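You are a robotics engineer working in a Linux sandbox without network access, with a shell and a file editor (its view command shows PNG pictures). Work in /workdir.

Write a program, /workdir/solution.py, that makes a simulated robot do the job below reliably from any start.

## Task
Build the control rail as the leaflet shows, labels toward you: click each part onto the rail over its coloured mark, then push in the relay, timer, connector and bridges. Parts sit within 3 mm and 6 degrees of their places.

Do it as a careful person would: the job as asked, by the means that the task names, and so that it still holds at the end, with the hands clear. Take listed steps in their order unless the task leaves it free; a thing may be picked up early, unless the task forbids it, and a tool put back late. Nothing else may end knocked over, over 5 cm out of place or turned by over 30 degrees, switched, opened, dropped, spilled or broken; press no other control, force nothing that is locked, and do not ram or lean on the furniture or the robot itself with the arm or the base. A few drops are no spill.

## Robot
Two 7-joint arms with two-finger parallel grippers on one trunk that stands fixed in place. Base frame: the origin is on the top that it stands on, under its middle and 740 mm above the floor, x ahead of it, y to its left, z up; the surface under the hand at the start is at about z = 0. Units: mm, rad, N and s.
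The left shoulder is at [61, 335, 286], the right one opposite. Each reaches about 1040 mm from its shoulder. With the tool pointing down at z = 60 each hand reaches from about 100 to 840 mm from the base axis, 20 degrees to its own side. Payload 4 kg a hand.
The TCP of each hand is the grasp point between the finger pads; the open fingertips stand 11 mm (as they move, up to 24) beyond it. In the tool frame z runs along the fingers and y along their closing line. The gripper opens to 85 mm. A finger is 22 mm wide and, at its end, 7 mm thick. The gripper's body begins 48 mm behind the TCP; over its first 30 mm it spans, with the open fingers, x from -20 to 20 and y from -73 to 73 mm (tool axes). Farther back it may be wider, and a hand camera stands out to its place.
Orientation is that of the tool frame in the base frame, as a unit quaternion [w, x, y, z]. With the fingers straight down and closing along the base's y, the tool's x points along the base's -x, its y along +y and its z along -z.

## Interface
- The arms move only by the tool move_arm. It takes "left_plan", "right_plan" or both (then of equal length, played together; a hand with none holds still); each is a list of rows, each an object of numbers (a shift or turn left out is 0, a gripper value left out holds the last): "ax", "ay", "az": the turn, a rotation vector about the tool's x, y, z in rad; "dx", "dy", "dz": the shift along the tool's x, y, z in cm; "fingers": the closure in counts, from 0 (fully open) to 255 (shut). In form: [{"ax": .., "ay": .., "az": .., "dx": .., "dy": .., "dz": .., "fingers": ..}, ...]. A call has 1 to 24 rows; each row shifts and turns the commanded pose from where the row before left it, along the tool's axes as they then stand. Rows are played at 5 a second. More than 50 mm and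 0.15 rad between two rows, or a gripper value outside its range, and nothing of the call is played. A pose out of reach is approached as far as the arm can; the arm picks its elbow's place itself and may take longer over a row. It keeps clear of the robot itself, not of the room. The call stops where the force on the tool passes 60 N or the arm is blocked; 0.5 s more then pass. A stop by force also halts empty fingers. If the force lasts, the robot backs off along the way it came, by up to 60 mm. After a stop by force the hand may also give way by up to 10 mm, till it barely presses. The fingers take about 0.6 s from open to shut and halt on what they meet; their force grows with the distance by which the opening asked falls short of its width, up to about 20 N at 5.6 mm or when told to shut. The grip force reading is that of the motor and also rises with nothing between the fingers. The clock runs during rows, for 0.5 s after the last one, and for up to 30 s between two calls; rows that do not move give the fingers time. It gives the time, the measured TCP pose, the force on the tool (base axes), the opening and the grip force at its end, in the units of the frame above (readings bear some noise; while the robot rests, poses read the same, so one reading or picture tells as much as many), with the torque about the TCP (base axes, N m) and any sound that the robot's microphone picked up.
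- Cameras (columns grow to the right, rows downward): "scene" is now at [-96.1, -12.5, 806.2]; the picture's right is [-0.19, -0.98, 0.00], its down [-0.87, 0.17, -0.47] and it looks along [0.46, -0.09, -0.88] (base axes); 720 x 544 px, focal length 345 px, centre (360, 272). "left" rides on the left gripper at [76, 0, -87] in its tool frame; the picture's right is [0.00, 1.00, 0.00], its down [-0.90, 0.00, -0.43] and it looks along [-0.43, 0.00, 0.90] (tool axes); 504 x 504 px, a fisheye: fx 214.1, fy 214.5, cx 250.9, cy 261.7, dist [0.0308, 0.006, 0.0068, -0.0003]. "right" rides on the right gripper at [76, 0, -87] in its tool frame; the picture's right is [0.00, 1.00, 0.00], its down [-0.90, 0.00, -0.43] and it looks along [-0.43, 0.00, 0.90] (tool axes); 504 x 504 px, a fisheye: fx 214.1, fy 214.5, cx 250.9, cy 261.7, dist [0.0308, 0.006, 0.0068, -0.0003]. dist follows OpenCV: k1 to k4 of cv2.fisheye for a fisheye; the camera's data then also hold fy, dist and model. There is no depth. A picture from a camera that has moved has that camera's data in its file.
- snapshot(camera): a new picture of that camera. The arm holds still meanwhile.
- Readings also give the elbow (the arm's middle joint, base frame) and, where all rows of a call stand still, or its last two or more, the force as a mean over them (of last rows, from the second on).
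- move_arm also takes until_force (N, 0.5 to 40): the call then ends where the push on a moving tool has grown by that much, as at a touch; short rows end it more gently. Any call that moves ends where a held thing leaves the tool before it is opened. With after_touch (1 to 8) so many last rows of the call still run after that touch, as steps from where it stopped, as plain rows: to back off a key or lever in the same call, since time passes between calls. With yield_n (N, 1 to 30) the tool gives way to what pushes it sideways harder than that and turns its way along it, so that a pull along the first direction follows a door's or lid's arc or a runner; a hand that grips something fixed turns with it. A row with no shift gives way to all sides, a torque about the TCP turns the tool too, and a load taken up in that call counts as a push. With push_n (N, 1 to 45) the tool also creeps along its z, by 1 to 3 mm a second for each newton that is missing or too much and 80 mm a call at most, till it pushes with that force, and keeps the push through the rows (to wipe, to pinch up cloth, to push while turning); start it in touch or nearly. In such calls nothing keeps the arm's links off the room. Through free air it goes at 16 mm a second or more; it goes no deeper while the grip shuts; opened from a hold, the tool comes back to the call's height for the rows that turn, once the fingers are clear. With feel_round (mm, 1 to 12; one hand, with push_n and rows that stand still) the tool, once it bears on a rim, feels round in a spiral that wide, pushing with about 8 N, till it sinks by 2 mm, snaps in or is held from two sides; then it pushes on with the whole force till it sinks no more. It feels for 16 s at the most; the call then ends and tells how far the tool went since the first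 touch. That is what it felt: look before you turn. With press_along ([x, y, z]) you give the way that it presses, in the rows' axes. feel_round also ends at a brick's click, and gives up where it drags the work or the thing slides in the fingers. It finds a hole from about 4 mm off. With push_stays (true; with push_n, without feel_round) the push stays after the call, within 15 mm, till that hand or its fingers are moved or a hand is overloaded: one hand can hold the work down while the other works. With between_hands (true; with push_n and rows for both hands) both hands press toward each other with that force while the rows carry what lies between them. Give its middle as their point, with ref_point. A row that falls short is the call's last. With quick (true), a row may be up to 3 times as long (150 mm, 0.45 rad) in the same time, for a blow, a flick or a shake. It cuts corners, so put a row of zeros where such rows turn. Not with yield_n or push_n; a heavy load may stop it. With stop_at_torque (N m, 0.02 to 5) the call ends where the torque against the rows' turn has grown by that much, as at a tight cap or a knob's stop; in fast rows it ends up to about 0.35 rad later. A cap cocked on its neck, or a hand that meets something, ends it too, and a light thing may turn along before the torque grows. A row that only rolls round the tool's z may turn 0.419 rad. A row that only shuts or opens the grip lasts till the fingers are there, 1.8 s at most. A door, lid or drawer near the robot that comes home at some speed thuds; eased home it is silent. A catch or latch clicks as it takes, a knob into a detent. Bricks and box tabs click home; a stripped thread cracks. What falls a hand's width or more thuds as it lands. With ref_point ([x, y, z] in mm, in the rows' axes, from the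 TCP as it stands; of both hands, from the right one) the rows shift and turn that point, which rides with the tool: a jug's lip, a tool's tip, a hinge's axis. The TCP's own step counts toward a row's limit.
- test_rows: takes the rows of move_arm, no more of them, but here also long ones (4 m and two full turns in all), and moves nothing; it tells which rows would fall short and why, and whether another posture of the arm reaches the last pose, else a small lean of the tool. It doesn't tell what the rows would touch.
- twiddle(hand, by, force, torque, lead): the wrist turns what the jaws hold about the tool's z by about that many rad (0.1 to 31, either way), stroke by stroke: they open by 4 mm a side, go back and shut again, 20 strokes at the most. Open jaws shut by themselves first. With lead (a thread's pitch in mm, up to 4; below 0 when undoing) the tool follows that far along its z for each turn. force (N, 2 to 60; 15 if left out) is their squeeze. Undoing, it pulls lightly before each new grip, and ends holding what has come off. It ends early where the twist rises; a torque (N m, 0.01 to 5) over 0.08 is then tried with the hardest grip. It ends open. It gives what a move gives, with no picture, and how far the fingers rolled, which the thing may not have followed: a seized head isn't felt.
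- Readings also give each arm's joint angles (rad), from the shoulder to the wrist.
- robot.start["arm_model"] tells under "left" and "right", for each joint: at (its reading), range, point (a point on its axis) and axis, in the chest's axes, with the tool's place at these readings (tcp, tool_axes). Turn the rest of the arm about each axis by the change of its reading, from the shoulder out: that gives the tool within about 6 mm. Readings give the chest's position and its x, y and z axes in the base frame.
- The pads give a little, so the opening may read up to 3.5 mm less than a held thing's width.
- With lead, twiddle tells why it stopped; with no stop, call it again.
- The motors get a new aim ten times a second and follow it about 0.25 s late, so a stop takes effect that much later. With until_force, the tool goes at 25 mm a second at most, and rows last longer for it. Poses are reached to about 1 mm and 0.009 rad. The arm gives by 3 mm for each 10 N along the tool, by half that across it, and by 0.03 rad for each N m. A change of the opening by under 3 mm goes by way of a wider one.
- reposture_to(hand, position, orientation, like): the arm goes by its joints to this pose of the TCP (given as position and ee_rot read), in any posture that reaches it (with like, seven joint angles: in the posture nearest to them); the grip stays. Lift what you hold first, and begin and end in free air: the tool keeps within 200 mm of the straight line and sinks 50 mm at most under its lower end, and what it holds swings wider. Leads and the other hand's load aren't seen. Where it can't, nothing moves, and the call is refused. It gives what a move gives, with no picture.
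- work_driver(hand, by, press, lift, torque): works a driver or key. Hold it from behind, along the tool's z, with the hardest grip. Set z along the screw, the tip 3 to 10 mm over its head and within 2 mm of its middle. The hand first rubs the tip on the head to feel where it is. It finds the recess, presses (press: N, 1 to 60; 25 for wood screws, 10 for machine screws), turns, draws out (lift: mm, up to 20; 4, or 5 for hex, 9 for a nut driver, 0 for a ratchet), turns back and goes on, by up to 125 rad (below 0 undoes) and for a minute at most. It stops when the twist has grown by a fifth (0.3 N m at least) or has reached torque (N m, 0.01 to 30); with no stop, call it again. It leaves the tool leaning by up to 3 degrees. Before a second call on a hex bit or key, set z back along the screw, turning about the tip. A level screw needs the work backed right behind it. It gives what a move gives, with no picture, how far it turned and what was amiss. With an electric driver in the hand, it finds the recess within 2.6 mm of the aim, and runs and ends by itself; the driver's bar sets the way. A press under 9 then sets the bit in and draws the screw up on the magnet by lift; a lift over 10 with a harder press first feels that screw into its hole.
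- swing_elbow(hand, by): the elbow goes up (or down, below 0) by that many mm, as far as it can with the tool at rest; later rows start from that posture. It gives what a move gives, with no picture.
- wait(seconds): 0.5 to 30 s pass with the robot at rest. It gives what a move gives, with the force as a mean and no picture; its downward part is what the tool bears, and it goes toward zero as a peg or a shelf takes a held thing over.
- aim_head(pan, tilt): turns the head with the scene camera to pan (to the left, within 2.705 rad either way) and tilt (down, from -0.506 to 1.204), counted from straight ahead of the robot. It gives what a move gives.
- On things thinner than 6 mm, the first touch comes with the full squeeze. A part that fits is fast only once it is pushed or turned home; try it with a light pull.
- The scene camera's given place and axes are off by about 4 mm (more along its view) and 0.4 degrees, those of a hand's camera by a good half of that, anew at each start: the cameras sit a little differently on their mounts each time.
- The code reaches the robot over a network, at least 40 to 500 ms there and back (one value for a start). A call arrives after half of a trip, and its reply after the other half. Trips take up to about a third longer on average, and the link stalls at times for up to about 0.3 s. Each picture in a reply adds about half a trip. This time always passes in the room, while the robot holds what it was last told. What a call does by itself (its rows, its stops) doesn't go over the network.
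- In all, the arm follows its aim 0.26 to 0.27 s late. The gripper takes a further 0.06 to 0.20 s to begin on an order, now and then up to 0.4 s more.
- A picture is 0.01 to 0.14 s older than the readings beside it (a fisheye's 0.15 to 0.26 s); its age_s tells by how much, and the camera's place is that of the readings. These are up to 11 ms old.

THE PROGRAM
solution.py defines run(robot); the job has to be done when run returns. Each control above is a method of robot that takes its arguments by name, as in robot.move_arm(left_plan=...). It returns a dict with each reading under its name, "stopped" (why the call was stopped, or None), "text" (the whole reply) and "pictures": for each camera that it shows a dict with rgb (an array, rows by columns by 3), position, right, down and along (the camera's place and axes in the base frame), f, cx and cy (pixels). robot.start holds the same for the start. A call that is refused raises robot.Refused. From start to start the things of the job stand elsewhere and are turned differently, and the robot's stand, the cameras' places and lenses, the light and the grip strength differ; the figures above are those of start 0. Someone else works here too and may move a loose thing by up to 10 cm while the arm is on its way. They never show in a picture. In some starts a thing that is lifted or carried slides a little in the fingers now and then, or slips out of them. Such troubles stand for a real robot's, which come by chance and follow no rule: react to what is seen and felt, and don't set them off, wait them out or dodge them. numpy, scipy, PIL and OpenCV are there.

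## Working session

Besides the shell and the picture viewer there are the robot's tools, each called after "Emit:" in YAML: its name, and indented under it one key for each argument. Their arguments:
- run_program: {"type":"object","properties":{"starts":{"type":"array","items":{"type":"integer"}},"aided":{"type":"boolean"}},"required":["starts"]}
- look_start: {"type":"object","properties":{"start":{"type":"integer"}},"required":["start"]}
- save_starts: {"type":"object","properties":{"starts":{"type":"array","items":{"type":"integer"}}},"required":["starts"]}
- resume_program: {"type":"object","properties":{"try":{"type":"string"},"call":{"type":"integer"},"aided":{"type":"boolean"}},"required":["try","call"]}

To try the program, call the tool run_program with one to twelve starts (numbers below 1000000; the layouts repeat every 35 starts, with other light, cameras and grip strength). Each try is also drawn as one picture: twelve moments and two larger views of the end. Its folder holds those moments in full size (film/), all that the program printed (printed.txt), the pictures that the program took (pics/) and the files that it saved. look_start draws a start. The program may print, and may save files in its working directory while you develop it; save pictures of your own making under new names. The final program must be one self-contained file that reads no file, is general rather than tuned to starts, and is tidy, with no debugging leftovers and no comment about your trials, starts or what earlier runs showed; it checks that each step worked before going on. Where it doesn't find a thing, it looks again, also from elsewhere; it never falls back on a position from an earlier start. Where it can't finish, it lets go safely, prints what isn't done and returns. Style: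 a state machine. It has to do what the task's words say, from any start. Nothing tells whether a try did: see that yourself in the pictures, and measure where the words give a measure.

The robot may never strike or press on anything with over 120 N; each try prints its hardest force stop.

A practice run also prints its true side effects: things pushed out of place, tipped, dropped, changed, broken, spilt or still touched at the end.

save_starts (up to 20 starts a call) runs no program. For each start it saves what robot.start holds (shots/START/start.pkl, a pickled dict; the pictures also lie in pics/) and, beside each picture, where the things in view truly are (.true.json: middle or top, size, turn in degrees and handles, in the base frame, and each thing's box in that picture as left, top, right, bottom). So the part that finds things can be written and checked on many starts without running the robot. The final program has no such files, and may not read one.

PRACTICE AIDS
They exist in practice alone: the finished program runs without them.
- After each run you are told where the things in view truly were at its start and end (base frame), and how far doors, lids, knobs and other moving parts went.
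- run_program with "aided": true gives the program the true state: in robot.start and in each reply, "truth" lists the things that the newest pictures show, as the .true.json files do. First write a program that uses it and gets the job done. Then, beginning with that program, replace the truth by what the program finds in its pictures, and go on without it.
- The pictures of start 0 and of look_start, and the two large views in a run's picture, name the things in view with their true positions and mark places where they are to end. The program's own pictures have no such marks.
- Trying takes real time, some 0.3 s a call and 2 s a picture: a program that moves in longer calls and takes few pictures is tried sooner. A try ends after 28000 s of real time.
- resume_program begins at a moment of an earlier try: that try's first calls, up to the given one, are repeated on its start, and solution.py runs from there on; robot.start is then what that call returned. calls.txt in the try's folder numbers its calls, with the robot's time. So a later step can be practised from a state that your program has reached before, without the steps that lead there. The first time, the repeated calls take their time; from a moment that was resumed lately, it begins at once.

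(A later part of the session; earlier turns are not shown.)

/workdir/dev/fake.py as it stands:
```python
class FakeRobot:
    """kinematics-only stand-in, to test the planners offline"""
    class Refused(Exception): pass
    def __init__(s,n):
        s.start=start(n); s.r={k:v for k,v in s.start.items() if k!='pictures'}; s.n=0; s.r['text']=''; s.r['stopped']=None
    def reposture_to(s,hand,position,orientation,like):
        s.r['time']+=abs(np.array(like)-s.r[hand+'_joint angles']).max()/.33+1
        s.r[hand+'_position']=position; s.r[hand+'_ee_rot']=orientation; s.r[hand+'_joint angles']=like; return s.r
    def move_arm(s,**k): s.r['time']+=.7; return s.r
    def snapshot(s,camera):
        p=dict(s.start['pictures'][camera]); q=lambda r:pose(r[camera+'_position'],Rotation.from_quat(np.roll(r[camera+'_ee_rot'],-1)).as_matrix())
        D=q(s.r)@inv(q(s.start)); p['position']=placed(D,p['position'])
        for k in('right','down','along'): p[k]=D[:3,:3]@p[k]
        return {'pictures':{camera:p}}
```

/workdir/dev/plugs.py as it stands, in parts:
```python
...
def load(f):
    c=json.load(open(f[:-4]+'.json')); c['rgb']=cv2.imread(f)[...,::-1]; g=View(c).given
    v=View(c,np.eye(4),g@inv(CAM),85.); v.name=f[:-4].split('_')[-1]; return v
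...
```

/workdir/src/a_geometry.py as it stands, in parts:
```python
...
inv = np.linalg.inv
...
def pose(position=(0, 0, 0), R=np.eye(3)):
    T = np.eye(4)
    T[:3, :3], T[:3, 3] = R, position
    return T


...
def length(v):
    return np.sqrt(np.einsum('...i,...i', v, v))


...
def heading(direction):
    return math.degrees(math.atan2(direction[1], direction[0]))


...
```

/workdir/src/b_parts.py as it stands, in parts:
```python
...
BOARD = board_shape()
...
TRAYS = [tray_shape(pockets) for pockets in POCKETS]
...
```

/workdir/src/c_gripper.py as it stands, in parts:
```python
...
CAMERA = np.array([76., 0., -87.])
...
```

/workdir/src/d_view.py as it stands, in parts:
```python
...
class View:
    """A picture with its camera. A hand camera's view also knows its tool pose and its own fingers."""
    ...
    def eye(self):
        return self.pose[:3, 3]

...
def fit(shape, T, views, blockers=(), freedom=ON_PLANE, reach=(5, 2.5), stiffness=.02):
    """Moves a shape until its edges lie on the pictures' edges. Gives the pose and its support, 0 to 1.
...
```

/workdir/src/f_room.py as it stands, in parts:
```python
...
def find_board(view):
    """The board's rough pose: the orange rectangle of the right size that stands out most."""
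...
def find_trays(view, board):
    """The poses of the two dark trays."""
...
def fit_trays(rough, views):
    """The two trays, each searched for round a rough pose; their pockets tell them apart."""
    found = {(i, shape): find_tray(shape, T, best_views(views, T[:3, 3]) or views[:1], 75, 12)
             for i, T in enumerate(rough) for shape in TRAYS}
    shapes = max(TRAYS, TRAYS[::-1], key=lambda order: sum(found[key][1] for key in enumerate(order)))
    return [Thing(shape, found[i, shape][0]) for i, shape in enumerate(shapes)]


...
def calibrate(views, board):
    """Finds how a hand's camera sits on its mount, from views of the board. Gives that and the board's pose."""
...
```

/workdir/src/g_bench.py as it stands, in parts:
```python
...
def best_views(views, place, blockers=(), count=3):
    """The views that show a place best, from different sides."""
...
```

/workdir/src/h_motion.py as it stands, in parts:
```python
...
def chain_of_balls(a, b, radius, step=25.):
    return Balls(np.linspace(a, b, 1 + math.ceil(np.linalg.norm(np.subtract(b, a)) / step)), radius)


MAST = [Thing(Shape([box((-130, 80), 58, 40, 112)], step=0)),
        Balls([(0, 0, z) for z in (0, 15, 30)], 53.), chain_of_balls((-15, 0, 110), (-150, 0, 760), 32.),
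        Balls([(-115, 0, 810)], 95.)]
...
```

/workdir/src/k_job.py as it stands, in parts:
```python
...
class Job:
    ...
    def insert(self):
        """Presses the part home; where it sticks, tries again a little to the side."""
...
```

View /workdir/v/a.png

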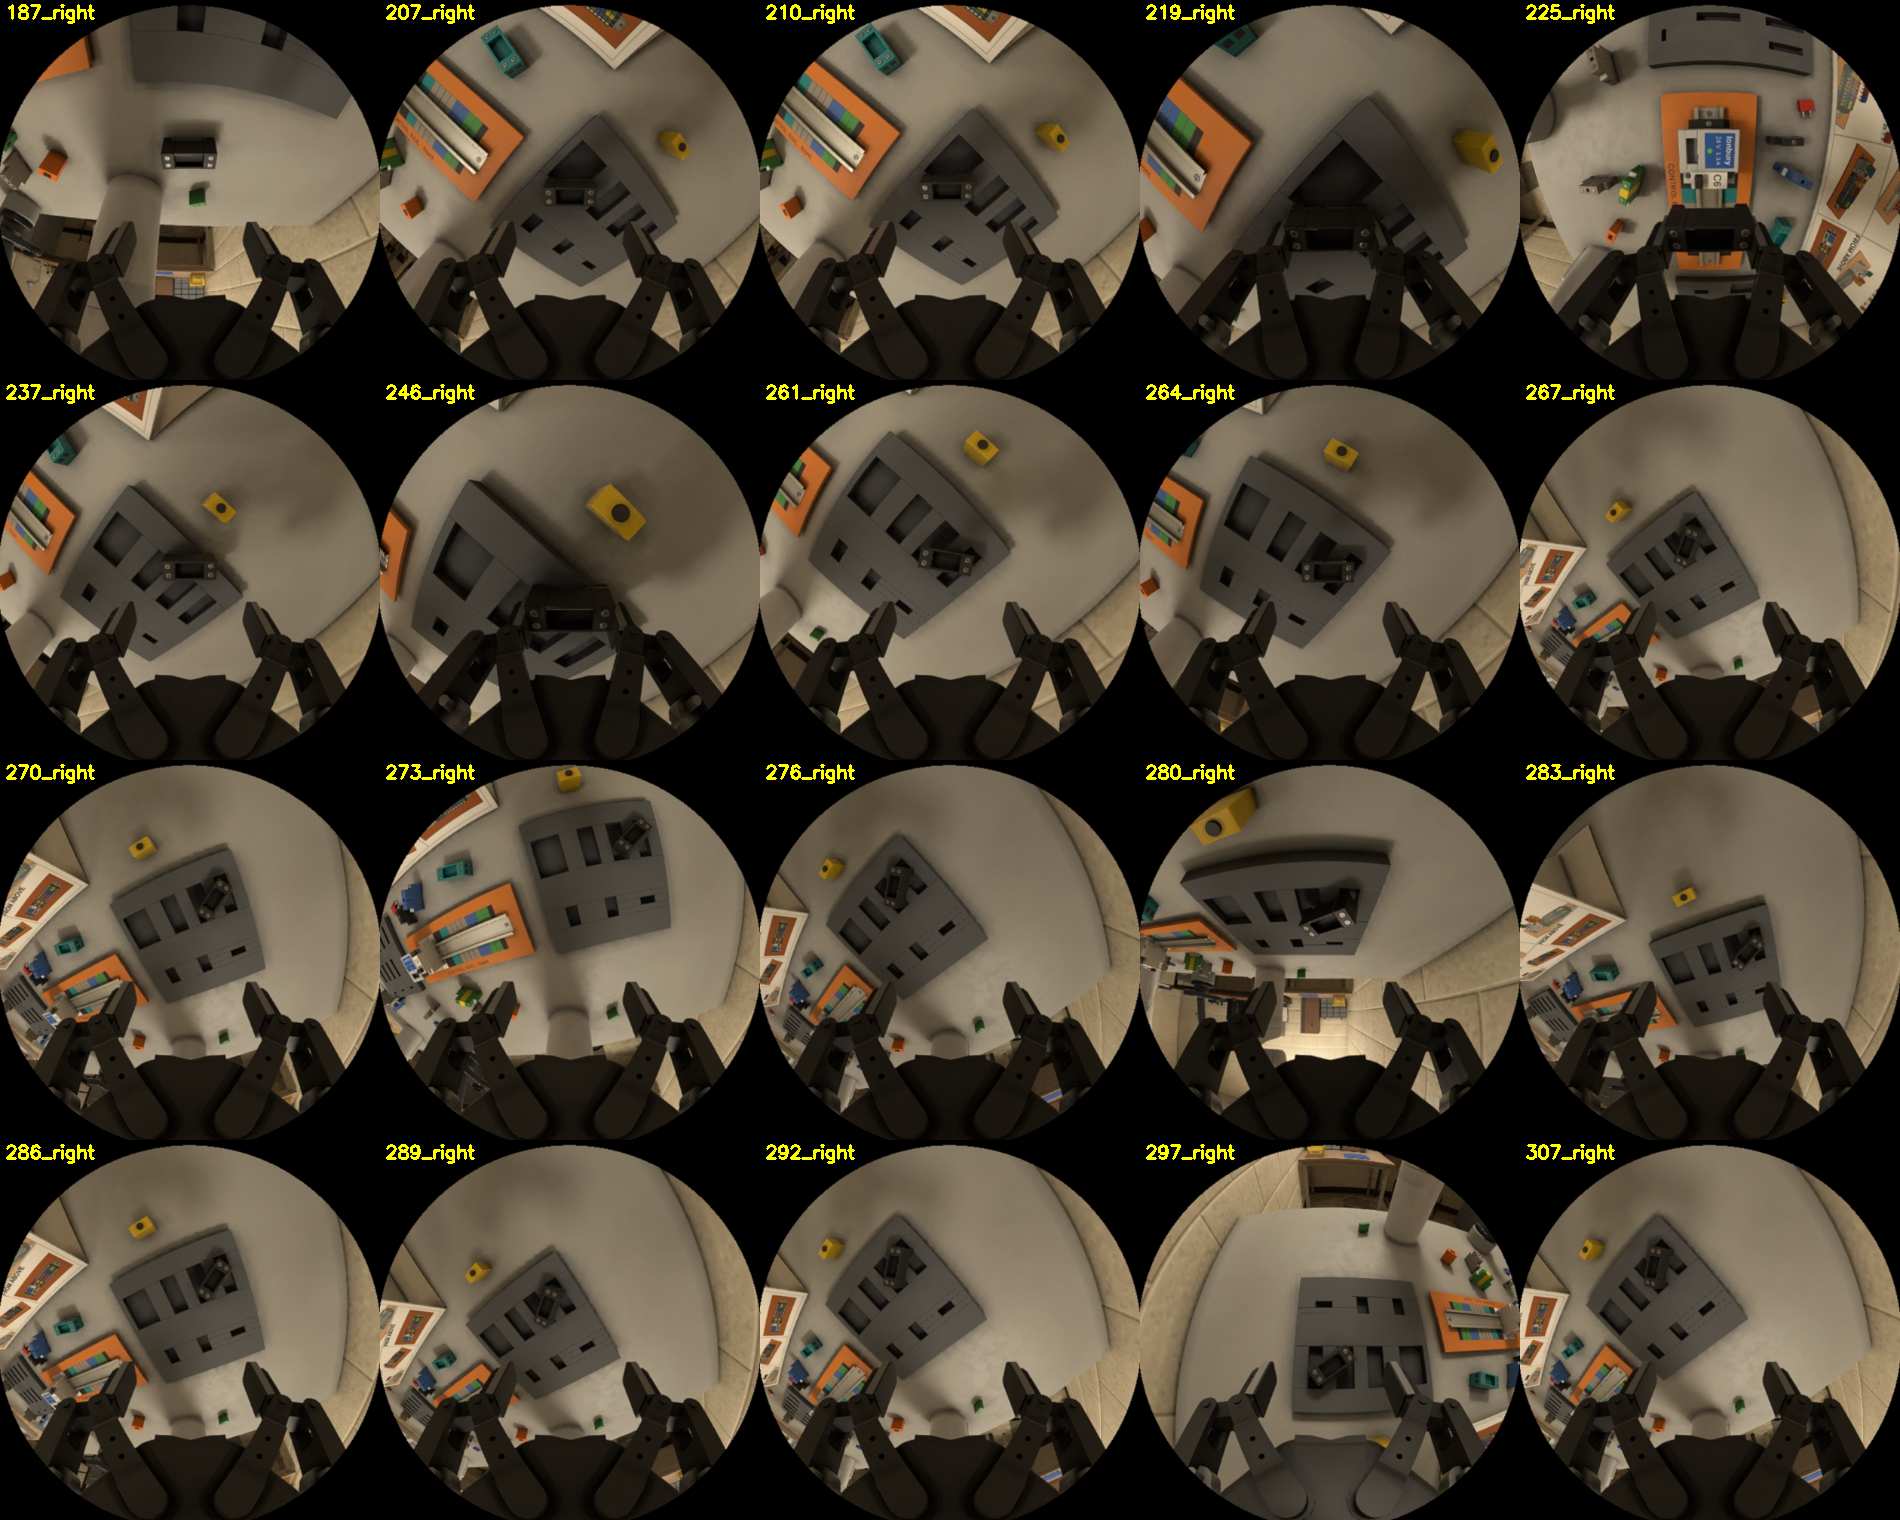

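```bash
cd /workdir; cat src/f_room.py src/d_view.py; cat dev/dv.py | head -80
```

```text
# ---------------------------------------------------------------------------- finding the room

def seen_from_above(view, xs, ys, z):
    """The logarithm of the picture's colours on a level grid, and where the picture covers it."""
    pixels = view.project(grid(xs, ys, z))
    return np.log(sample(view.rgb, pixels).astype(np.float32) + 4), sample(view.free, pixels) > 0


def find_board(view):
    """The board's rough pose: the orange rectangle of the right size that stands out most."""
    xs, ys = np.arange(-50, 650, 3.), np.arange(-600, 600, 3.)
    colours, _ = seen_from_above(view, xs, ys, BOARD_TOP)
    orange = (colours[..., 0] - colours[..., 1] > .4) & (colours[..., 1] - colours[..., 2] > .4)
    rim = np.zeros((121, 121), np.float32)
    rim[36:85, 6:115], rim[40:81, 10:111], rim[47:74, 21:100] = -.5, 1, -.2
    best = (0, None)
    for yaw in range(-30, 31, 2):
        kernel = cv2.warpAffine(rim, cv2.getRotationMatrix2D((60, 60), yaw, 1), rim.shape)
        response = cv2.filter2D(orange.astype(np.float32), -1, kernel) / (rim > 0).sum()
        i, j = np.unravel_index(response.argmax(), response.shape)
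        if response[i, j] > best[0]:
            best = (response[i, j], pose((xs[i], ys[j], 0), rot('z', yaw - 90)))
    return best[1] @ pose(-BOARD.middle * (1, 1, 0)) if best[0] > .3 else None


def find_table(view, board):
    """The table's limits in x and y. Its grey is cooler than all that surrounds it."""
    x, y = board[:2, 3]
    xs, ys = np.arange(-450, 1050, 3.), np.arange(y - 900, y + 900, 3.)
    colours, covered = seen_from_above(view, xs, ys, 0)
    warmth = np.where(covered, cv2.GaussianBlur(colours[..., 0] - colours[..., 2], (0, 0), 1.2), np.nan)
    warmth -= np.nanmedian(warmth[abs(xs - x + 150) < 250][:, abs(ys - y) < 450])

    def border(image, places, sign, allowed):
        outer, inner = (image[6:], image[:-6])[::sign]
        rise = np.nan_to_num(np.clip(outer - inner, -.1, .1) * np.clip(2 - inner / .07, 0, 1)).mean(1)
        return places[3:-3][np.where(allowed[3:-3], np.convolve(rise, np.ones(5), 'same'), -1).argmax()]

    across, along = warmth[:, (abs(ys - y) > 330) & (abs(ys - y) < 600)], warmth[abs(xs - x) < 400].T
    return np.array([(border(across, xs, -1, xs < -40), border(across, xs, 1, (xs > x + 250) & (xs < x + 600))),
                     (border(along, ys, -1, ys < y - 450), border(along, ys, 1, ys > y + 450))])


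def find_leaflet(view, board, table):
    """The leaflet's pose, from its bright lower edge behind the board."""
    places = np.arange(board[0, 3] + 70, table[0, 1] - 60, 3.)
    along = np.arange(table[1, 0] + 50, table[1, 1] - 50, 5.)
    best = (-1, None)
    for yaw in np.arange(-15, 15.1, 1):
        points = grid(places, along)
        points[..., 0] -= math.tan(math.radians(yaw)) * (points[..., 1] - board[1, 3])
        bright = np.log(sample(view.rgb, view.project(points)).mean(-1).astype(np.float32) + 4)
        rise = np.clip(np.maximum(bright[4:-1], bright[5:]) - bright[:-5], 0, .5) - .15
        response = cv2.blur(rise, (84, 1), borderType=cv2.BORDER_CONSTANT)
        i, j = np.unravel_index(response.argmax(), response.shape)
        if response[i, j] > best[0]:
            best = (response[i, j], pose(points[i + 2, j], rot('z', yaw - 90) @ rot('x', -32)))
    return best[1]


def find_trays(view, board):
    """The poses of the two dark trays."""
    xs, ys = np.arange(-100, 700, 4.), np.arange(board[1, 3] - 620, board[1, 3] + 620, 4.)
    colours, _ = seen_from_above(view, xs, ys, TRAY_TOP)
    bright = colours.mean(-1)
    dark = np.clip((np.median(bright) - bright - .15) / .2, 0, 1).astype(np.float32)
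    dark *= colours[..., 0] - colours[..., 2] < np.median(colours[..., 0] - colours[..., 2]) + .1
    response = 1.6 * cv2.blur(dark, (52, 54)) - .75 * cv2.blur(dark, (60, 62))
    trays = []
    for _ in range(2):
        i, j = np.unravel_index(response.argmax(), response.shape)
        trays.append(pose((xs[i], ys[j], 0), board[:3, :3]))
        response[:, abs(ys - ys[j]) < 220] = -1
    return trays


def find_tray(shape, T, views, span, turn):
    """A tray's pose within a span and a turn of T, and its support."""
    patches = [Patch(view, T[:3, 3], 155 + span) for view in views]
    turns = rot('z', np.arange(-turn, turn + 1, 1.5)) @ T[:3, :3]
    (guess, _), = sweep_shape(shape, None, turns, placed(T, shape.middle), lattice(span, 3), patches)
    return fit(shape, guess, views)


def fit_trays(rough, views):
    """The two trays, each searched for round a rough pose; their pockets tell them apart."""
    found = {(i, shape): find_tray(shape, T, best_views(views, T[:3, 3]) or views[:1], 75, 12)
             for i, T in enumerate(rough) for shape in TRAYS}
    shapes = max(TRAYS, TRAYS[::-1], key=lambda order: sum(found[key][1] for key in enumerate(order)))
    return [Thing(shape, found[i, shape][0]) for i, shape in enumerate(shapes)]


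def room_bodies(table, leaflet):
    """The walls behind and beside the table, and the leaflet with its stand."""
    (x0, x1), (y0, y1) = table
    walls = Shape([box((x1 - 5, x1 + 300), (y0 - 300, y1 + 600), -100, 2000),
                   box((x0 - 600, x1), (y0 - 300, y0 + 5), -100, 2000)], step=0)
    return [Thing(walls), Thing(Shape([box(442, (-6, 150), -80, 305)], step=0), leaflet)]


def calibrate(views, board):
    """Finds how a hand's camera sits on its mount, from views of the board. Gives that and the board's pose."""
    mount = np.eye(4)
    for span in (9, 6, 4, 2.5, 2):
        slopes, offsets, strengths = [], [], []
        for view in views:
            view.pose = view.given @ mount
            index, pixels, normals = view.edges_of(BOARD, board)
            points = placed(board, BOARD.points[index])
            shift = view.gradients(points, pixels, normals)
            R = view.pose[:3, :3]
            slopes.append(np.c_[-shift @ R, -np.radians(np.cross(points - view.eye, shift)) @ R,
                                shift[:, :2], np.radians(np.cross(points - board[:3, 3], shift))[:, 2]])
            for store, found in zip((offsets, strengths), view.steps(pixels, normals, span)):
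                store.append(found)
        step, support = solve(*map(np.concatenate, (slopes, offsets, strengths)), span, np.repeat([.3, 3, .01], 3))
        mount = mount @ nudge(step[:6])
        board = pose(board[:3, 3] + (*step[6:8], 0), rot('z', step[8]) @ board[:3, :3])
    return mount, board, support


# ------------------------------------------------------------------------------------ pictures

def sample(image, pixels):
    """The image's values at sub-pixel places; 0 outside of it."""
    flat = np.asarray(pixels, np.float32).reshape(-1, 2)
    spare = -len(flat) % 256
    table = np.concatenate([flat, np.zeros((spare + 256 * (len(flat) == 0), 2), np.float32)]).reshape(-1, 256, 2)
    values = cv2.remap(image, table, None, cv2.INTER_LINEAR).reshape((-1,) + image.shape[2:])
    return values[:len(flat)].reshape(np.shape(pixels)[:-1] + image.shape[2:])


class View:
    """A picture with its camera. A hand camera's view also knows its tool pose and its own fingers."""

    def __init__(self, picture, mount=np.eye(4), tool=None, gap=85., bodies=()):
        self.rgb = np.ascontiguousarray(picture['rgb'], np.uint8)
        axes = np.array([picture[k] for k in ('right', 'down', 'along')], float).T
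        self.given = pose(picture['position'], Rotation.from_matrix(axes).as_matrix())
        self.pose = self.given @ mount
        self.focal = np.array([picture['f'], picture.get('fy', picture['f'])], float)
        self.centre = np.array([picture['cx'], picture['cy']], float)
        self.lens = picture['dist'] if picture.get('model') == 'fisheye' else None
        self.tool, self.gap, self.bodies = tool, gap, list(bodies)
        self.free = np.zeros(self.rgb.shape[:2], np.uint8)
        self.free[4:-4, 4:-4] = 1
        if tool is not None:
            self._mask_hand()
        self.white = np.log(np.median(self.rgb[::8, ::8][self.free[::8, ::8] > 0], 0) + 6)    # the table's colour
        self.cells = self.signs = None    # the table's cells in sight, and the signs of things on them

    def _mask_hand(self):
        rows, columns = np.indices(self.free.shape)
        self.free[np.hypot(columns - self.centre[0], rows - self.centre[1]) > .48 * len(self.free)] = 0
        directions = unit(np.array([d for d in itertools.product((-1., 0., 1.), repeat=3) if any(d)]))
        for centres, radius in hand_pieces(self.gap):
            skin = (centres[:, None] + directions * (radius + 1.2)).reshape(-1, 3)
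            hull = cv2.convexHull(self.project(placed(self.tool, skin)).round().astype(np.int32))
            cv2.fillConvexPoly(self.free, hull, 0)

    @property
    def eye(self):
        return self.pose[:3, 3]

    def project(self, points, T=None):
        p = local(self.pose if T is None else T, points)
        if self.lens is None:
            return p[..., :2] / np.maximum(p[..., 2:], 1e-3) * self.focal + self.centre
        r = length(p[..., :2]) + 1e-9
        angle = np.arctan2(r, p[..., 2])
        k, a2 = self.lens, angle * angle
        scale = angle * (1 + a2 * (k[0] + a2 * (k[1] + a2 * (k[2] + a2 * k[3])))) / r
        return p[..., :2] * scale[..., None] * self.focal + self.centre

    def shows(self, points, blockers=()):
        """Which points are in the picture and not hidden."""
        seen = sample(self.free, self.project(points)) > 0
        for body in itertools.chain(self.bodies, blockers):
            if seen.any():
                seen[seen] = ~body.hides(self.eye, points[seen])
        return seen

    def edges_of(self, shape, T, blockers=()):
        """The shape's edge samples that can be seen: their numbers, pixels and normals in the picture."""
        index = np.flatnonzero(~shape.hides(local(T, self.eye), shape.points, -.12))
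        index = index[self.shows(placed(T, shape.points[index]), blockers)]
        points = placed(T, shape.points[index])
        pixels = self.project(points)
        along = self.project(points + shape.tangents[index] @ T[:3, :3].T) - pixels
        keep = length(along) * length(points - self.eye) > .25 * self.focal[0]
        return index[keep], pixels[keep], unit(along[keep])[:, ::-1] * (1, -1)

    def gradients(self, points, pixels, normals):
        """How far each point's image moves along its normal when the point moves 1 mm in x, y and z."""
        return ((self.project(points[:, None] + .1 * np.eye(3)) - pixels[:, None]) * normals[:, None]).sum(2) * 10

    def steps(self, pixels, normals, reach):
        """Colour steps along each normal: their offsets in pixels and their strengths, 0 to 1."""
        offsets = np.arange(-reach - 1.5, reach + 1.6, .5)
        line = pixels[:, None] + normals[:, None] * offsets[:, None]
        aside = (normals[:, ::-1] * (1, -1))[:, None]
        image = self.rgb.astype(np.float32)
        profile = sum(sample(image, line + s * aside) for s in (-1, 0, 1)) / 3
        slope = length(profile[:, 3:] - profile[:, :-3])
        level = length(profile[:, 4:-1] + profile[:, 1:-4]) / 2 + 50
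        offsets = (offsets[3:] + offsets[:-3]) / 2
        before, here, after = slope[:, :-2], slope[:, 1:-1], slope[:, 2:]
        peak = (here > before) & (here >= after)
        shift = np.where(peak, .25 * (before - after) / np.minimum(before - 2 * here + after, -1e-6), 0)
        strength = np.maximum(here / level - .012, 0)
        return offsets[1:-1] + shift, peak * strength / (strength + .035)


ON_PLANE = np.eye(6)[[0, 1, 5]]
ANY_WAY = np.eye(6)


def solve(J, offsets, strengths, span, stiffness):
    """The step that moves the edge samples (by J, in pixels) onto colour steps, and their support."""
    step = np.zeros(J.shape[1])
    for spread in np.geomspace(span / 2, max(.55, span / 5), 7):
        weights = strengths ** 2 * np.exp(-.5 * ((offsets - (J @ step)[:, None]) / spread) ** 2)
        total = weights.sum(1)
        weighted = J.T * (total / (total + .12))
        step = np.linalg.solve(weighted @ J + stiffness * np.eye(len(step)),
                               weighted @ ((weights * offsets).sum(1) / (total + 1e-9)))
    near = np.exp(-.5 * ((offsets - (J @ step)[:, None]) / .7) ** 2)
    return step, float((strengths * near).max(1).sum() / (len(J) + 10))


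def fit(shape, T, views, blockers=(), freedom=ON_PLANE, reach=(5, 2.5), stiffness=.02):
    """Moves a shape until its edges lie on the pictures' edges. Gives the pose and its support, 0 to 1.

    The rows of freedom are the allowed shifts and turns about the shape's middle, in base axes."""
    support = 0.
    for span in reach:
        middle = placed(T, shape.middle)
        slopes, offsets, strengths = [], [], []
        for view in views:
            index, pixels, normals = view.edges_of(shape, T, blockers)
            points = placed(T, shape.points[index])
            shift = view.gradients(points, pixels, normals)
            slopes.append(np.c_[shift, np.radians(np.cross(points - middle, shift))] @ freedom.T)
            for store, found in zip((offsets, strengths), view.steps(pixels, normals, span)):
                store.append(found)
        if sum(map(len, slopes)) < 12:
            return T, 0.
        step, support = solve(*map(np.concatenate, (slopes, offsets, strengths)), span, stiffness)
        T = pose(middle) @ nudge(step @ freedom) @ pose(-middle) @ T
    return T, support
import sys,glob,pickle,json,os,time
import numpy as np
np.set_printoptions(precision=2,suppress=True,linewidth=170)
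sys.path.insert(0,'/workdir/dev')
import vt
from vt import sheet,gain
for f in sorted(glob.glob('/workdir/src/[a-y]_*.py')): exec(compile(open(f).read(),f,'exec'),globals())
def oldview(p,mount=np.eye(4)):
    c=vt.pk(p if p[0]=='/' else '/workdir/runs/'+p); v=View(c,mount,pose(c['tcp'],c['R']),c['gap']); v.c=c; return v
def crop(v,P,w,n=420,g=1.5):
    k=n/w; o=v.project(np.array(P,float))-w/2; M=np.float32([[k,0,-o[0]*k],[0,k,-o[1]*k]])
    im=cv2.warpAffine(v.rgb,M,(n,n),flags=cv2.INTER_CUBIC); fr=cv2.warpAffine(v.free*255,M,(n,n))>127
    im=(255*np.clip(im/255.*g,0,1)**.8).astype(np.uint8); im[~fr,2]=np.minimum(im[~fr,2].astype(int)+50,255)
    return im,(lambda uv:(uv-o)*k)
def over(v,things,P=None,w=None,n=420,g=1.5,blockers=(),text=None,flip=True):
    if not isinstance(things,list): things=[things]
    if P is None: P=things[0].middle
    if w is None: w=2.5*things[0].shape.radius*v.focal[0]/length(P-v.eye)
    im,f=crop(v,P,w,n,g)
    for k,t in enumerate(things):
        i,px,nn=v.edges_of(t.shape,t.pose,list(blockers)+[o for o in things if o is not t])
        for p in f(px): cv2.circle(im,tuple(int(x*16) for x in p),14,[(255,0,255),(0,255,255),(0,255,0)][k%3],-1,cv2.LINE_AA,4)
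    if flip and v.lens is not None: im=np.ascontiguousarray(im[::-1,::-1])
    if text: cv2.putText(im,text,(3,14),0,.45,(255,255,0),1,cv2.LINE_AA)
    return im
def truths(s):
    T={}
    for c in ['scene','left','right']:
        for t in json.load(open(f'/workdir/shots/{s%35}/pics/000_{c}.true.json'))['things']: T[(t['name'],tuple(t['centre']))]=t
    return list(T.values())
def start(s): return pickle.load(open('/workdir/shots/%d/start.pkl'%s,'rb'))
def mkview(c,mount=None):
    g=c['given']; p=dict(rgb=c['rgb'],position=g[:3,3],right=g[:3,0],down=g[:3,1],along=g[:3,2],f=c['focal'][0],fy=c['focal'][1],cx=c['centre'][0],cy=c['centre'][1],dist=c['lens'],model='fisheye')
    cols=[chain_of_balls((60,y,0),(60,y,285.7),51.,18.) for y in (330,-330)]
    v=View(p,inv(g)@c['pose'] if mount is None else mount,c['tool'],c['gap'],MAST+cols+[Balls(c['other'],c['other_r'])]); v.name=c['arm']; v.truth=c.get('truth'); v.c=c; return v
def dataset(s):
    d='/workdir/data/%s/'%s; V=[mkview(pickle.load(open(f,'rb'))) for f in sorted(glob.glob(d+'v*.pkl'))]
    room=pickle.load(open(d+'room.pkl','rb')); T={}
    for v in V:
        for t in v.truth or []: T.setdefault((t['name'],tuple(np.round(np.array(t['centre'])/3))),t)
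    return V,room,list(T.values())
LAY=sorted(int(x) for x in os.listdir('/workdir/data'))
def rect(v,T,w,h,res,z=0):
    P=placed(T,grid(np.arange(-w/2,w/2,res)+res/2,np.arange(-h/2,h/2,res)+res/2,z)); px=v.project(P).astype(np.float32)
    return np.ascontiguousarray(cv2.remap(v.rgb,px[...,0],px[...,1],cv2.INTER_CUBIC).transpose(1,0,2)[::-1])
def nearest(V,P,n=3):
    P=np.array(P,float); c=[v for v in V if v.shows(P+np.array([[0,0,0],[15,15,0],[-15,15,0],[15,-15,0],[-15,-15,0.]])).all()]
    return sorted(c,key=lambda v:length(v.eye-P)+length((v.eye-P)[:2]))[:n]
NAMES={'power supply':SUPPLY,'circuit breaker':BREAKER,'black relay socket':BLACK_SOCKET,'teal timer socket':TEAL_SOCKET,'grey rail terminal':GREY,'blue rail terminal':BLUE,'green rail terminal':GREEN,'end stop':END_STOP,'orange relay':RELAY,'yellow timer':TIMER,'green connector':CONNECTOR,'red bridge':RED_BRIDGE,'blue bridge':BLUE_BRIDGE}
def true_part(t):
    k=NAMES.get(t['name'])
    if k is None: return None
    R=rot('z',t['yaw'])
    if t['tilt']>5: R=R@(rot('x',90) if k in BRIDGES else rot('y',90))
    return Part(k,pose(t['centre'],R)@pose((0,0,-t['size'][2]/2)))
def bench_of(s):
    V,room,T=dataset(s)
    if 'trays3' not in room:
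        t0=time.time(); tr=fit_trays(room['trays'],V); room['trays3']=[(TRAYS.index(t.shape),t.pose) for t in tr]; pickle.dump(room,open('/workdir/data/%d/room.pkl'%s,'wb'))
        print(s,[(TRAYS.index(t.shape),(t.pose-room['board_right'])[:2,3].round(1),round(heading(t.pose[:3,1]),1)) for t in tr],'%.1f'%(time.time()-t0))
    b=Bench(room['table'],Thing(BOARD,room['board_right']),[Thing(TRAYS[k],t) for k,t in room['trays3']],room['leaflet'])
    for v in V: b.balance(v)
    return b,V,T
def match(p,T):
    c=[(length(np.array(t['centre'])-p.middle),t) for t in T if NAMES.get(t['name']) is p.kind]
    if not c: return 'new'
    d,t=min(c,key=lambda x:x[0]); q=true_part(t)
    a=min(angle_of(inv(q.pose)@p.pose@w) for w in p.kind.twins)
    return 'FALSE' if d>12 else 'ok' if d<2.5 and a<5 else 'off %.1f %.0f'%(d,a)
BY={k.name:k for k in KINDS}
def mkpart(x):
    p=Part(BY[x['kind']],x['pose']); p.score,p.support,p.step=x['score'],x['support'],x.get('step'); return p
def mkbench(d):
    b=Bench(d['table'],Thing(BOARD,d['board']),[Thing(TRAYS[k],T) for k,T in d['trays']],d['leaflet'])
    b.loose,b.fitted,b.leads=[[mkpart(x) for x in d[k]] for k in('loose','fitted','leads')]; return b
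def rdir(r): return r if '/' in str(r) else sorted(glob.glob('/workdir/runs/%s*'%r))[-1]
def rview(r,n):
    c=pickle.load(open(rdir(r)+'/v%03d.pkl'%n,'rb')); c['rgb']=cv2.imdecode(c['jpg'],1); v=mkview(c); v.bench=b=mkbench(c['job']); b.balance(v); v.state=c['state']
    x=c['job']['arms'][c['arm']]['load']; v.load=x and mkpart(x); v.held=x and Part(v.load.kind,v.tool@v.load.pose); return v
def rstate(r,n):
```

View /workdir/runs/026_start1056/pics/000_scene.png

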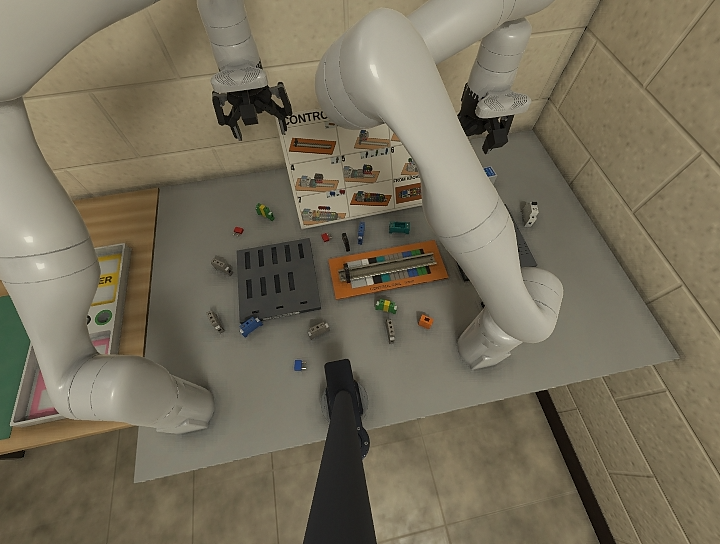

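```bash
cd /workdir; cat > dev/replay.py <<'E'
from dv import *
from PIL import Image
def picture(f):
    d=json.load(open(f[:-4]+'.json')); d['rgb']=np.array(Image.open(f).convert('RGB')); return d
def scene_of(d): return View(picture(d+'/pics/000_scene.png'))
def handview(f,mount=np.eye(4)):
    p=picture(f); v=View(p)
    cam=pose(CAMERA,np.array([[0,1,0],[-.9011,0,-.4336],[-.4336,0,.9011]]).T)
    tool=v.given@inv(cam)
    cols=[chain_of_balls((60,y,0),(60,y,285.7),51.,18.) for y in (330,-330)]
    v=View(p,mount,tool,85.,MAST+cols); v.name=f.split('_')[-1][:-4]; v.n=int(f.split('/')[-1][:3]); return v
def survey_views(d,board):
    fs=[f for f in sorted(glob.glob(d+'/pics/*.png')) if '/000_' not in f and 'scene' not in f]
    V=[handview(f) for f in fs[:34]]
    for name in ('left','right'):
        own=[v for v in V if v.name==name]; cal=own[:3]
        guesses=[T for T in map(find_board,cal) if T is not None]
        mount,T,s=max((calibrate(cal,g) for g in guesses[:1]+[board]),key=lambda x:x[2])
        for v in own: v.pose=v.given@mount
    k=6
    while k<len(V) and abs(V[k].eye[2]-282)<6: k+=1
    return V[:k],T
E
cat > /tmp/t1.py <<'E'
import sys; sys.path.insert(0,'/workdir/dev')
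from replay import *
ds=sorted(glob.glob('/workdir/runs/02[3-6]_start*'))
from multiprocessing import Pool
def f(d):
    if not os.path.exists(d+'/pics/000_scene.png'): return d+' none'
    v=scene_of(d); b=find_board(v); b,_=fit(BOARD,b,[v]); rough=find_trays(v,b)
    V,T=survey_views(d,b); tr=fit_trays(rough,V)
    s=[fit(t.shape,t.pose,best_views(V,t.middle) or V[:1],reach=(2.5,))[1] for t in tr]
    return '%s %d board %s '%(d[-13:],len(V),T[:2,3].round())+' | '.join('%d rough %s fit %s %.1f sup %.2f'%(TRAYS.index(t.shape),(r-T)[:2,3].round(),(t.pose-T)[:2,3].round(),heading(t.pose[:3,1]),x) for r,t,x in zip(rough,tr,s))
with Pool(4) as p:
    for l in p.imap(f,ds): print(l,flush=True)
E
nproc; OMP_NUM_THREADS=1 OPENBLAS_NUM_THREADS=1 timeout 560 python /tmp/t1.py
```

```text
2
023_start1015 9 board [310. -74.] 1 rough [  38. -288.] fit [  31. -287.] -0.1 sup 0.71 | 0 rough [ 34. 288.] fit [ 30. 293.] -0.0 sup 0.77
023_start1016 22 board [310. -75.] 1 rough [  22. -279.] fit [  30. -287.] 0.2 sup 0.69 | 0 rough [ 22. 297.] fit [ 30. 294.] 0.1 sup 0.75
023_start1017 23 board [210.  25.] 1 rough [  34. -282.] fit [  30. -287.] -0.0 sup 0.67 | 0 rough [ 30. 286.] fit [ 29. 286.] 0.2 sup 0.72
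023_start1018 22 board [311. -75.] 1 rough [  13. -273.] fit [  19. -279.] 1.1 sup 0.65 | 0 rough [ 25. 287.] fit [ 30. 294.] 0.0 sup 0.69
023_start1019 22 board [310. 126.] 1 rough [  46. -265.] fit [  45. -276.] -4.8 sup 0.61 | 0 rough [ 30. 307.] fit [ 30. 293.] -0.0 sup 0.74
023_start1020 22 board [ 310. -174.] 0 rough [ 30. 300.] fit [ 30. 292.] -0.0 sup 0.68 | 1 rough [  30. -260.] fit [  31. -287.] -0.2 sup 0.67
023_start1021 21 board [ 311. -175.] 0 rough [ 37. 292.] fit [ 30. 294.] -0.0 sup 0.75 | 1 rough [  33. -252.] fit [  31. -287.] -0.3 sup 0.67
023_start1022 23 board [ 309. -175.] 0 rough [ 27. 291.] fit [ 31. 293.] -0.3 sup 0.69 | 1 rough [  27. -265.] fit [  30. -287.] -0.1 sup 0.70
023_start1023 23 board [ 310. -175.] 0 rough [ 30. 300.] fit [ 31. 292.] 0.1 sup 0.66 | 1 rough [  34. -264.] fit [  36. -283.] -1.1 sup 0.68
023_start1024 22 board [310. -74.] 1 rough [  30. -281.] fit [  30. -287.] 0.1 sup 0.72 | 0 rough [ 30. 291.] fit [ 31. 292.] -0.0 sup 0.66
023_start1025 23 board [310. -75.] 0 rough [ 22. 298.] fit [ 31. 294.] 0.1 sup 0.71 | 1 rough [  38. -258.] fit [  44. -274.] -2.2 sup 0.66
023_start1026 22 board [ 311. -175.] 0 rough [ 41. 293.] fit [ 29. 293.] -0.0 sup 0.71 | 1 rough [  41. -259.] fit [  31. -287.] -0.2 sup 0.62
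024_start1027 22 board [310. -75.] 1 rough [  30. -278.] fit [  30. -287.] 0.3 sup 0.67 | 0 rough [ 30. 298.] fit [ 32. 293.] 0.0 sup 0.69
024_start1028 24 board [310. -74.] 1 rough [  26. -272.] fit [  32. -282.] 2.4 sup 0.68 | 0 rough [ 26. 292.] fit [ 31. 292.] 0.2 sup 0.66
024_start1029 21 board [310.  25.] 1 rough [  22. -280.] fit [  24. -293.] 2.6 sup 0.61 | 0 rough [ 30. 300.] fit [ 31. 294.] 0.2 sup 0.68
024_start1030 22 board [310. -75.] 1 rough [  30. -275.] fit [  30. -287.] 0.1 sup 0.68 | 0 rough [ 30. 293.] fit [ 30. 293.] 0.2 sup 0.68
024_start1031 22 board [311. -24.] 1 rough [  37. -278.] fit [  30. -287.] -0.0 sup 0.72 | 0 rough [ 37. 306.] fit [ 29. 293.] 0.1 sup 0.74
024_start1032 22 board [310. -75.] 1 rough [  26. -288.] fit [  30. -288.] 0.3 sup 0.71 | 0 rough [ 22. 288.] fit [ 29. 293.] 0.0 sup 0.68
024_start1033 23 board [311. 125.] 1 rough [  29. -264.] fit [  28. -274.] -0.7 sup 0.72 | 0 rough [ 37. 296.] fit [ 30. 294.] -0.0 sup 0.73
024_start1034 15 board [ 309. -175.] 0 rough [ 27. 292.] fit [ 31. 293.] -0.1 sup 0.73 | 1 rough [  55. -284.] fit [  30. -287.] -0.1 sup 0.67
024_start1035 23 board [ 309. -175.] 0 rough [ 39. 293.] fit [ 32. 293.] 0.1 sup 0.75 | 1 rough [  51. -287.] fit [  30. -287.] -0.1 sup 0.61
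024_start1036 23 board [310.  26.] 1 rough [  26. -289.] fit [  29. -287.] 0.3 sup 0.74 | 0 rough [ 22. 287.] fit [ 29. 293.] -0.1 sup 0.71
024_start1037 24 board [ 310. -174.] 0 rough [ 26. 298.] fit [ 30. 292.] 0.3 sup 0.64 | 1 rough [  42. -306.] fit [  45. -325.] 5.3 sup 0.62
024_start1038 22 board [ 310. -174.] 0 rough [ 34. 287.] fit [ 30. 292.] -0.1 sup 0.68 | 1 rough [  30. -277.] fit [  30. -287.] 0.3 sup 0.65
025_start1039 23 board [311. -75.] 1 rough [  25. -284.] fit [  31. -287.] -0.4 sup 0.60 | 0 rough [ 25. 284.] fit [ 30. 294.] 0.1 sup 0.62
025_start1040 16 board [310. -75.] 1 rough [  26. -281.] fit [  30. -287.] -0.0 sup 0.71 | 0 rough [ 30. 295.] fit [ 31. 293.] 0.5 sup 0.67
025_start1041 22 board [310. -75.] 1 rough [  30. -282.] fit [  31. -287.] -0.2 sup 0.64 | 0 rough [ 26. 294.] fit [ 32. 293.] 0.1 sup 0.63
025_start1042 22 board [310. -75.] 1 rough [  30. -287.] fit [  31. -287.] -0.0 sup 0.71 | 0 rough [ 34. 285.] fit [ 30. 293.] -0.1 sup 0.72
025_start1043 22 board [ 310. -174.] 0 rough [ 30. 297.] fit [ 31. 292.] 0.1 sup 0.67 | 1 rough [  34. -275.] fit [  33. -287.] 1.0 sup 0.69
025_start1044 23 board [ 310. -174.] 0 rough [ 38. 291.] fit [ 31. 292.] 0.7 sup 0.55 | 1 rough [  42. -285.] fit [  30. -287.] 0.0 sup 0.73
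025_start1045 24 board [261. 175.] 1 rough [  35. -288.] fit [  30. -287.] -0.1 sup 0.70 | 0 rough [ 67. 300.] fit [ 30. 294.] 0.1 sup 0.69
025_start1046 23 board [310.  75.] 1 rough [  54. -275.] fit [  51. -283.] -1.2 sup 0.67 | 0 rough [ 30. 297.] fit [ 30. 294.] 0.3 sup 0.65
025_start1047 23 board [310. -25.] 0 rough [ 30. 301.] fit [ 31. 294.] 0.2 sup 0.68 | 1 rough [ -30. -271.] fit [ -29. -277.] -5.0 sup 0.72
025_start1048 8 board [310. -74.] 0 rough [ 22. 302.] fit [ 30. 291.] 0.0 sup 0.81 | 1 rough [  18. -274.] fit [  30. -287.] 0.1 sup 0.62
025_start1049 23 board [310. -76.] 0 rough [ 34. 294.] fit [ 32. 293.] 0.1 sup 0.75 | 1 rough [  38. -282.] fit [  30. -287.] -0.2 sup 0.58
025_start1051 23 board [311. -75.] 1 rough [  37. -286.] fit [  31. -287.] -0.3 sup 0.64 | 0 rough [ 33. 290.] fit [ 30. 294.] -0.2 sup 0.62
026_start1052 23 board [210.  26.] 1 rough [  30. -291.] fit [  31. -287.] -0.1 sup 0.74 | 0 rough [ 26. 277.] fit [ 28. 284.] 0.4 sup 0.75
026_start1053 21 board [310. -76.] 1 rough [  18. -284.] fit [  20. -279.] 1.1 sup 0.62 | 0 rough [ 26. 288.] fit [ 31. 294.] 0.1 sup 0.68
026_start1054 23 board [310. 126.] 1 rough [  38. -288.] fit [  46. -276.] -4.9 sup 0.61 | 0 rough [ 22. 280.] fit [ 30. 293.] -0.3 sup 0.66
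026_start1055 22 board [ 310. -175.] 0 rough [ 30. 288.] fit [ 29. 293.] -0.6 sup 0.46 | 1 rough [  34. -264.] fit [  30. -287.] -0.1 sup 0.68
026_start1056 22 board [ 310. -175.] 0 rough [ 30. 293.] fit [ 30. 292.] 0.1 sup 0.72 | 1 rough [ 70. -11.] fit [ 96. -54.] -0.9 sup 0.17
026_start1059 21 board [310. -74.] 1 rough [  42. -283.] fit [  31. -287.] 0.2 sup 0.70 | 0 rough [ 38. 293.] fit [ 31. 293.] -0.2 sup 0.74
026_start1060 23 board [310. -75.] 0 rough [ 22. 285.] fit [ 31. 293.] 0.2 sup 0.70 | 1 rough [  38. -271.] fit [  44. -274.] -2.3 sup 0.68
```

```bash
cd /workdir; grep -v -E "^[0-9]+ [0-9.]+ s (move_arm|reposture_to|snapshot)$" runs/026_start1056/calls.txt | head; cat > /tmp/t2.py <<'E'
import sys; sys.path.insert(0,'/workdir/dev')
from replay import *
d='/workdir/runs/026_start1055'
v=scene_of(d); b=find_board(v); b,_=fit(BOARD,b,[v]); print(b[:3,3])
fs=[f for f in sorted(glob.glob(d+'/pics/*.png')) if '/000_' not in f]
V=[handview(f) for f in fs]
M={}
for name in ('left','right'):
    cal=[v for v in V if v.name==name][:3]
    guesses=[T for T in map(find_board,cal) if T is not None]
    mount,T,s=max((calibrate(cal,g) for g in guesses[:1]+[b]),key=lambda x:x[2]); M[name]=mount
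    print(name,[c.n for c in cal],mount[:3,3],np.degrees(Rotation.from_matrix(mount[:3,:3]).as_rotvec()),T[:3,3],s)
for v in V[6:]:
    v.pose=v.given@M[v.name]
    if length((v.eye-T[:3,3])[:2])<190 and v.eye[2]<260:
        U,s=fit(BOARD,T,[v],reach=(8,5,2.5,2)); print(v.n,v.name[0],v.eye.round(),(U-T)[:2,3].round(1),'%.1f %.2f'%(heading(U[:3,1]),s),end=' ; ')
E
python /tmp/t2.py
```

```text
[ 313.9  -174.87    0.  ]
left [4, 8, 12] [-0.61  2.17  2.91] [-0.21 -0.11  0.51] [ 310.07 -173.81    0.  ] 0.7598396318527327
right [17, 21, 25] [ 0.28  2.43 -5.08] [-0.26  0.13 -0.05] [ 310.42 -174.72    0.  ] 0.7974694381484863
101 l [ 312. -257.  227.] [0.6 0.7] -0.8 0.40 ; 101 l [ 311. -256.  196.] [0.9 0.6] -0.8 0.39 ; 104 l [ 309. -254.  207.] [0.7 0.5] -0.7 0.42 ; 108 r [311. -13. 243.] [ 2.6 -0.1] 1.4 0.39 ; 109 r [ 457. -108.  241.] [ 1.7 -0.2] 0.4 0.41 ; 109 r [ 313. -132.  235.] [ 0.3 -0.1] 0.1 0.41 ; 110 r [ 312. -134.  205.] [ 0.3 -0.4] 0.0 0.36 ; 112 r [ 310. -132.  215.] [0.1 0.1] 0.0 0.42 ; 113 r [311. -18. 175.] [ 0.4 -0.2] 0.0 0.55 ; 115 l [ 311. -306.  226.] [1.3 0.4] -0.7 0.39 ; 115 l [ 310. -306.  195.] [1.5 0.4] -0.8 0.39 ; 118 l [ 310. -304.  208.] [1.3 0.5] -0.7 0.48 ; 132 r [311. -14. 209.] [0.1 0. ] -0.0 0.68 ; 148 r [312. -47. 258.] [-0.3  0. ] 0.0 0.53 ; 153 r [311. -50. 192.] [ 0.  -0.1] 0.0 0.50 ; 172 r [312. -47. 214.] [ 0.  -0.2] 0.0 0.66 ; 176 r [ 162. -274.  233.] [-7.8 -1.7] 3.5 0.46 ; 245 r [311. -67. 216.] [-0.2 -0.3] 0.0 0.51 ; 250 r [312. -71. 149.] [ 0.1 -0.2] 0.0 0.46 ; 268 r [311. -68. 209.] [ 0.1 -0.3] 0.0 0.66 ; 283 r [312. -89. 215.] [-0.1 -0.4] 0.0 0.45 ; 288 r [312. -93. 148.] [ 0.3 -0.2] 0.0 0.46 ; 306 r [312. -87. 211.] [-0.1 -0.3] -0.0 0.59 ; 330 l [ 305. -247.  240.] [0.4 0.7] -0.7 0.50 ; 356 r [ 312. -106.  248.] [-0.3 -0.2] 0.0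 0.46 ; 361 r [ 310. -109.  182.] [ 0.4 -0.4] 0.1 0.45 ; 379 r [ 310. -108.  215.] [ 0.1 -0.2] 0.0 0.57 ; 385 l [ 245. -231.  194.] [ 0.  -0.3] -0.8 0.53 ; 390 l [ 246. -230.  141.] [ 0.3 -0.4] -0.7 0.48 ; 396 l [ 311. -271.  240.] [0.7 0.5] -0.7 0.47 ; 401 l [ 310. -274.  173.] [1.  0.3] -0.7 0.47 ; 418 l [ 310. -267.  206.] [0.9 0.6] -0.7 0.53 ; 421 l [ 127. -183.  194.] [-1.6 -1.3] -0.6 0.45 ; 427 l [ 128. -181.  141.] [-1.1 -1.2] -1.0 0.34 ; 432 l [ 311. -281.  240.] [0.8 0.5] -0.6 0.46 ; 437 l [ 310. -284.  173.] [1.3 0.4] -0.8 0.43 ; 457 l [ 312. -283.  161.] [1.1 0.6] -0.7 0.46 ; 476 l [ 311. -280.  206.] [0.7 0.7] -0.7 0.51 ; 497 l [ 159. -210.  194.] [-1. -1.] -0.7 0.41 ; 502 l [ 161. -209.  141.] [-0.3 -1.1] -0.6 0.37 ; 508 l [ 311. -149.  240.] [-0.5  0.7] -0.7 0.36 ; 513 l [ 310. -154.  175.] [-0.   0.9] -0.7 0.37 ; 530 l [ 311. -151.  206.] [-0.2  0.9] -0.7 0.46 ; 555 l [ 306. -304.  240.] [1.4 0.4] -0.7 0.41 ; 567 l [ 216. -201.  194.] [-0.4 -0.5] -0.8 0.38 ; 572 l [ 217. -201.  141.] [-0.4 -0.9] -0.8 0.29 ; 577 l [ 310. -308.  240.] [1.2 0.5] -0.6 0.41 ; 582 l [ 311. -312.  173.] [1.6 0.3] -0.8 0.44 ; 600 l [ 310. -307.  204.] [1.3 0.6] -0.7 0.51 ; 616 r [ 313. -171.  248.] [-0.  -0.1] 0.0 0.44 ; 621 r [ 311. -176.  181.] [ 0.2 -0.4] -0.0 0.40 ; 638 r [ 312. -173.  216.] [ 0.3 -0.2] 0.1 0.47 ; 654 l [ 311. -332.  239.] [1.8 0.6] -0.8 0.43 ; 659 l [ 311. -336.  171.] [2.2 0.8] -0.9 0.39 ; 678 l [ 312. -330.  205.] [1.8 0.6] -0.7 0.48 ; 691 l [ 311. -344.  240.] [1.9 1. ] -0.7 0.38 ; 696 l [ 311. -348.  171.] [2.4 0.6] -0.9 0.37 ; 716 l [ 310. -345.  205.] [1.9 0.8] -0.7 0.44 ; 796 l [395. -27. 254.] [-2.3  1.6] -0.6 0.45 ; 799 l [409. -36. 194.] [-1.7  1.8] -0.4 0.41 ; 807 l [409. -34. 135.] [-1.8  1.8] -0.5 0.46 ; 813 l [ 311. -357.  230.] [1.7 0.8] -0.6 0.34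 ; 818 l [ 312. -361.  162.] [2.3 0.4] -0.7 0.35 ; 835 l [ 312. -356.  207.] [2.1 0.7] -0.7 0.46 ; 838 l [ 146. -115.  194.] [-2.1 -1.2] -0.8 0.36 ; 844 l [ 146. -114.  120.] [-1.6 -0.7] -0.9 0.31 ; 849 l [ 312. -212.  220.] [0.  0.6] -0.7 0.38 ; 854 l [ 311. -213.  173.] [0.1 0.6] -0.6 0.35 ; 872 l [ 309. -212.  207.] [-0.2  0.8] -0.6 0.40 ; 876 r [ 419. -213.  202.] [ 0.3 -0.2] -0.1 0.45 ; 883 r [ 418. -213.  145.] [ 0.5 -0.7] 0.1 0.41 ; 888 r [312. -86. 244.] [0.  0.1] 0.1 0.37 ; 892 r [312. -88. 197.] [ 0.8 -0.3] 0.3 0.33 ; 911 r [312. -86. 214.] [0.2 0. ] 0.1 0.41 ; 946 r [295. -13. 229.] [-1.1 -0.2] -0.5 0.40 ; 950 r [295. -14. 210.] [-0.8 -0. ] -0.4 0.39 ; 965 r [295. -11. 213.] [ 0.  -0.1] -0.1 0.49 ; 
```

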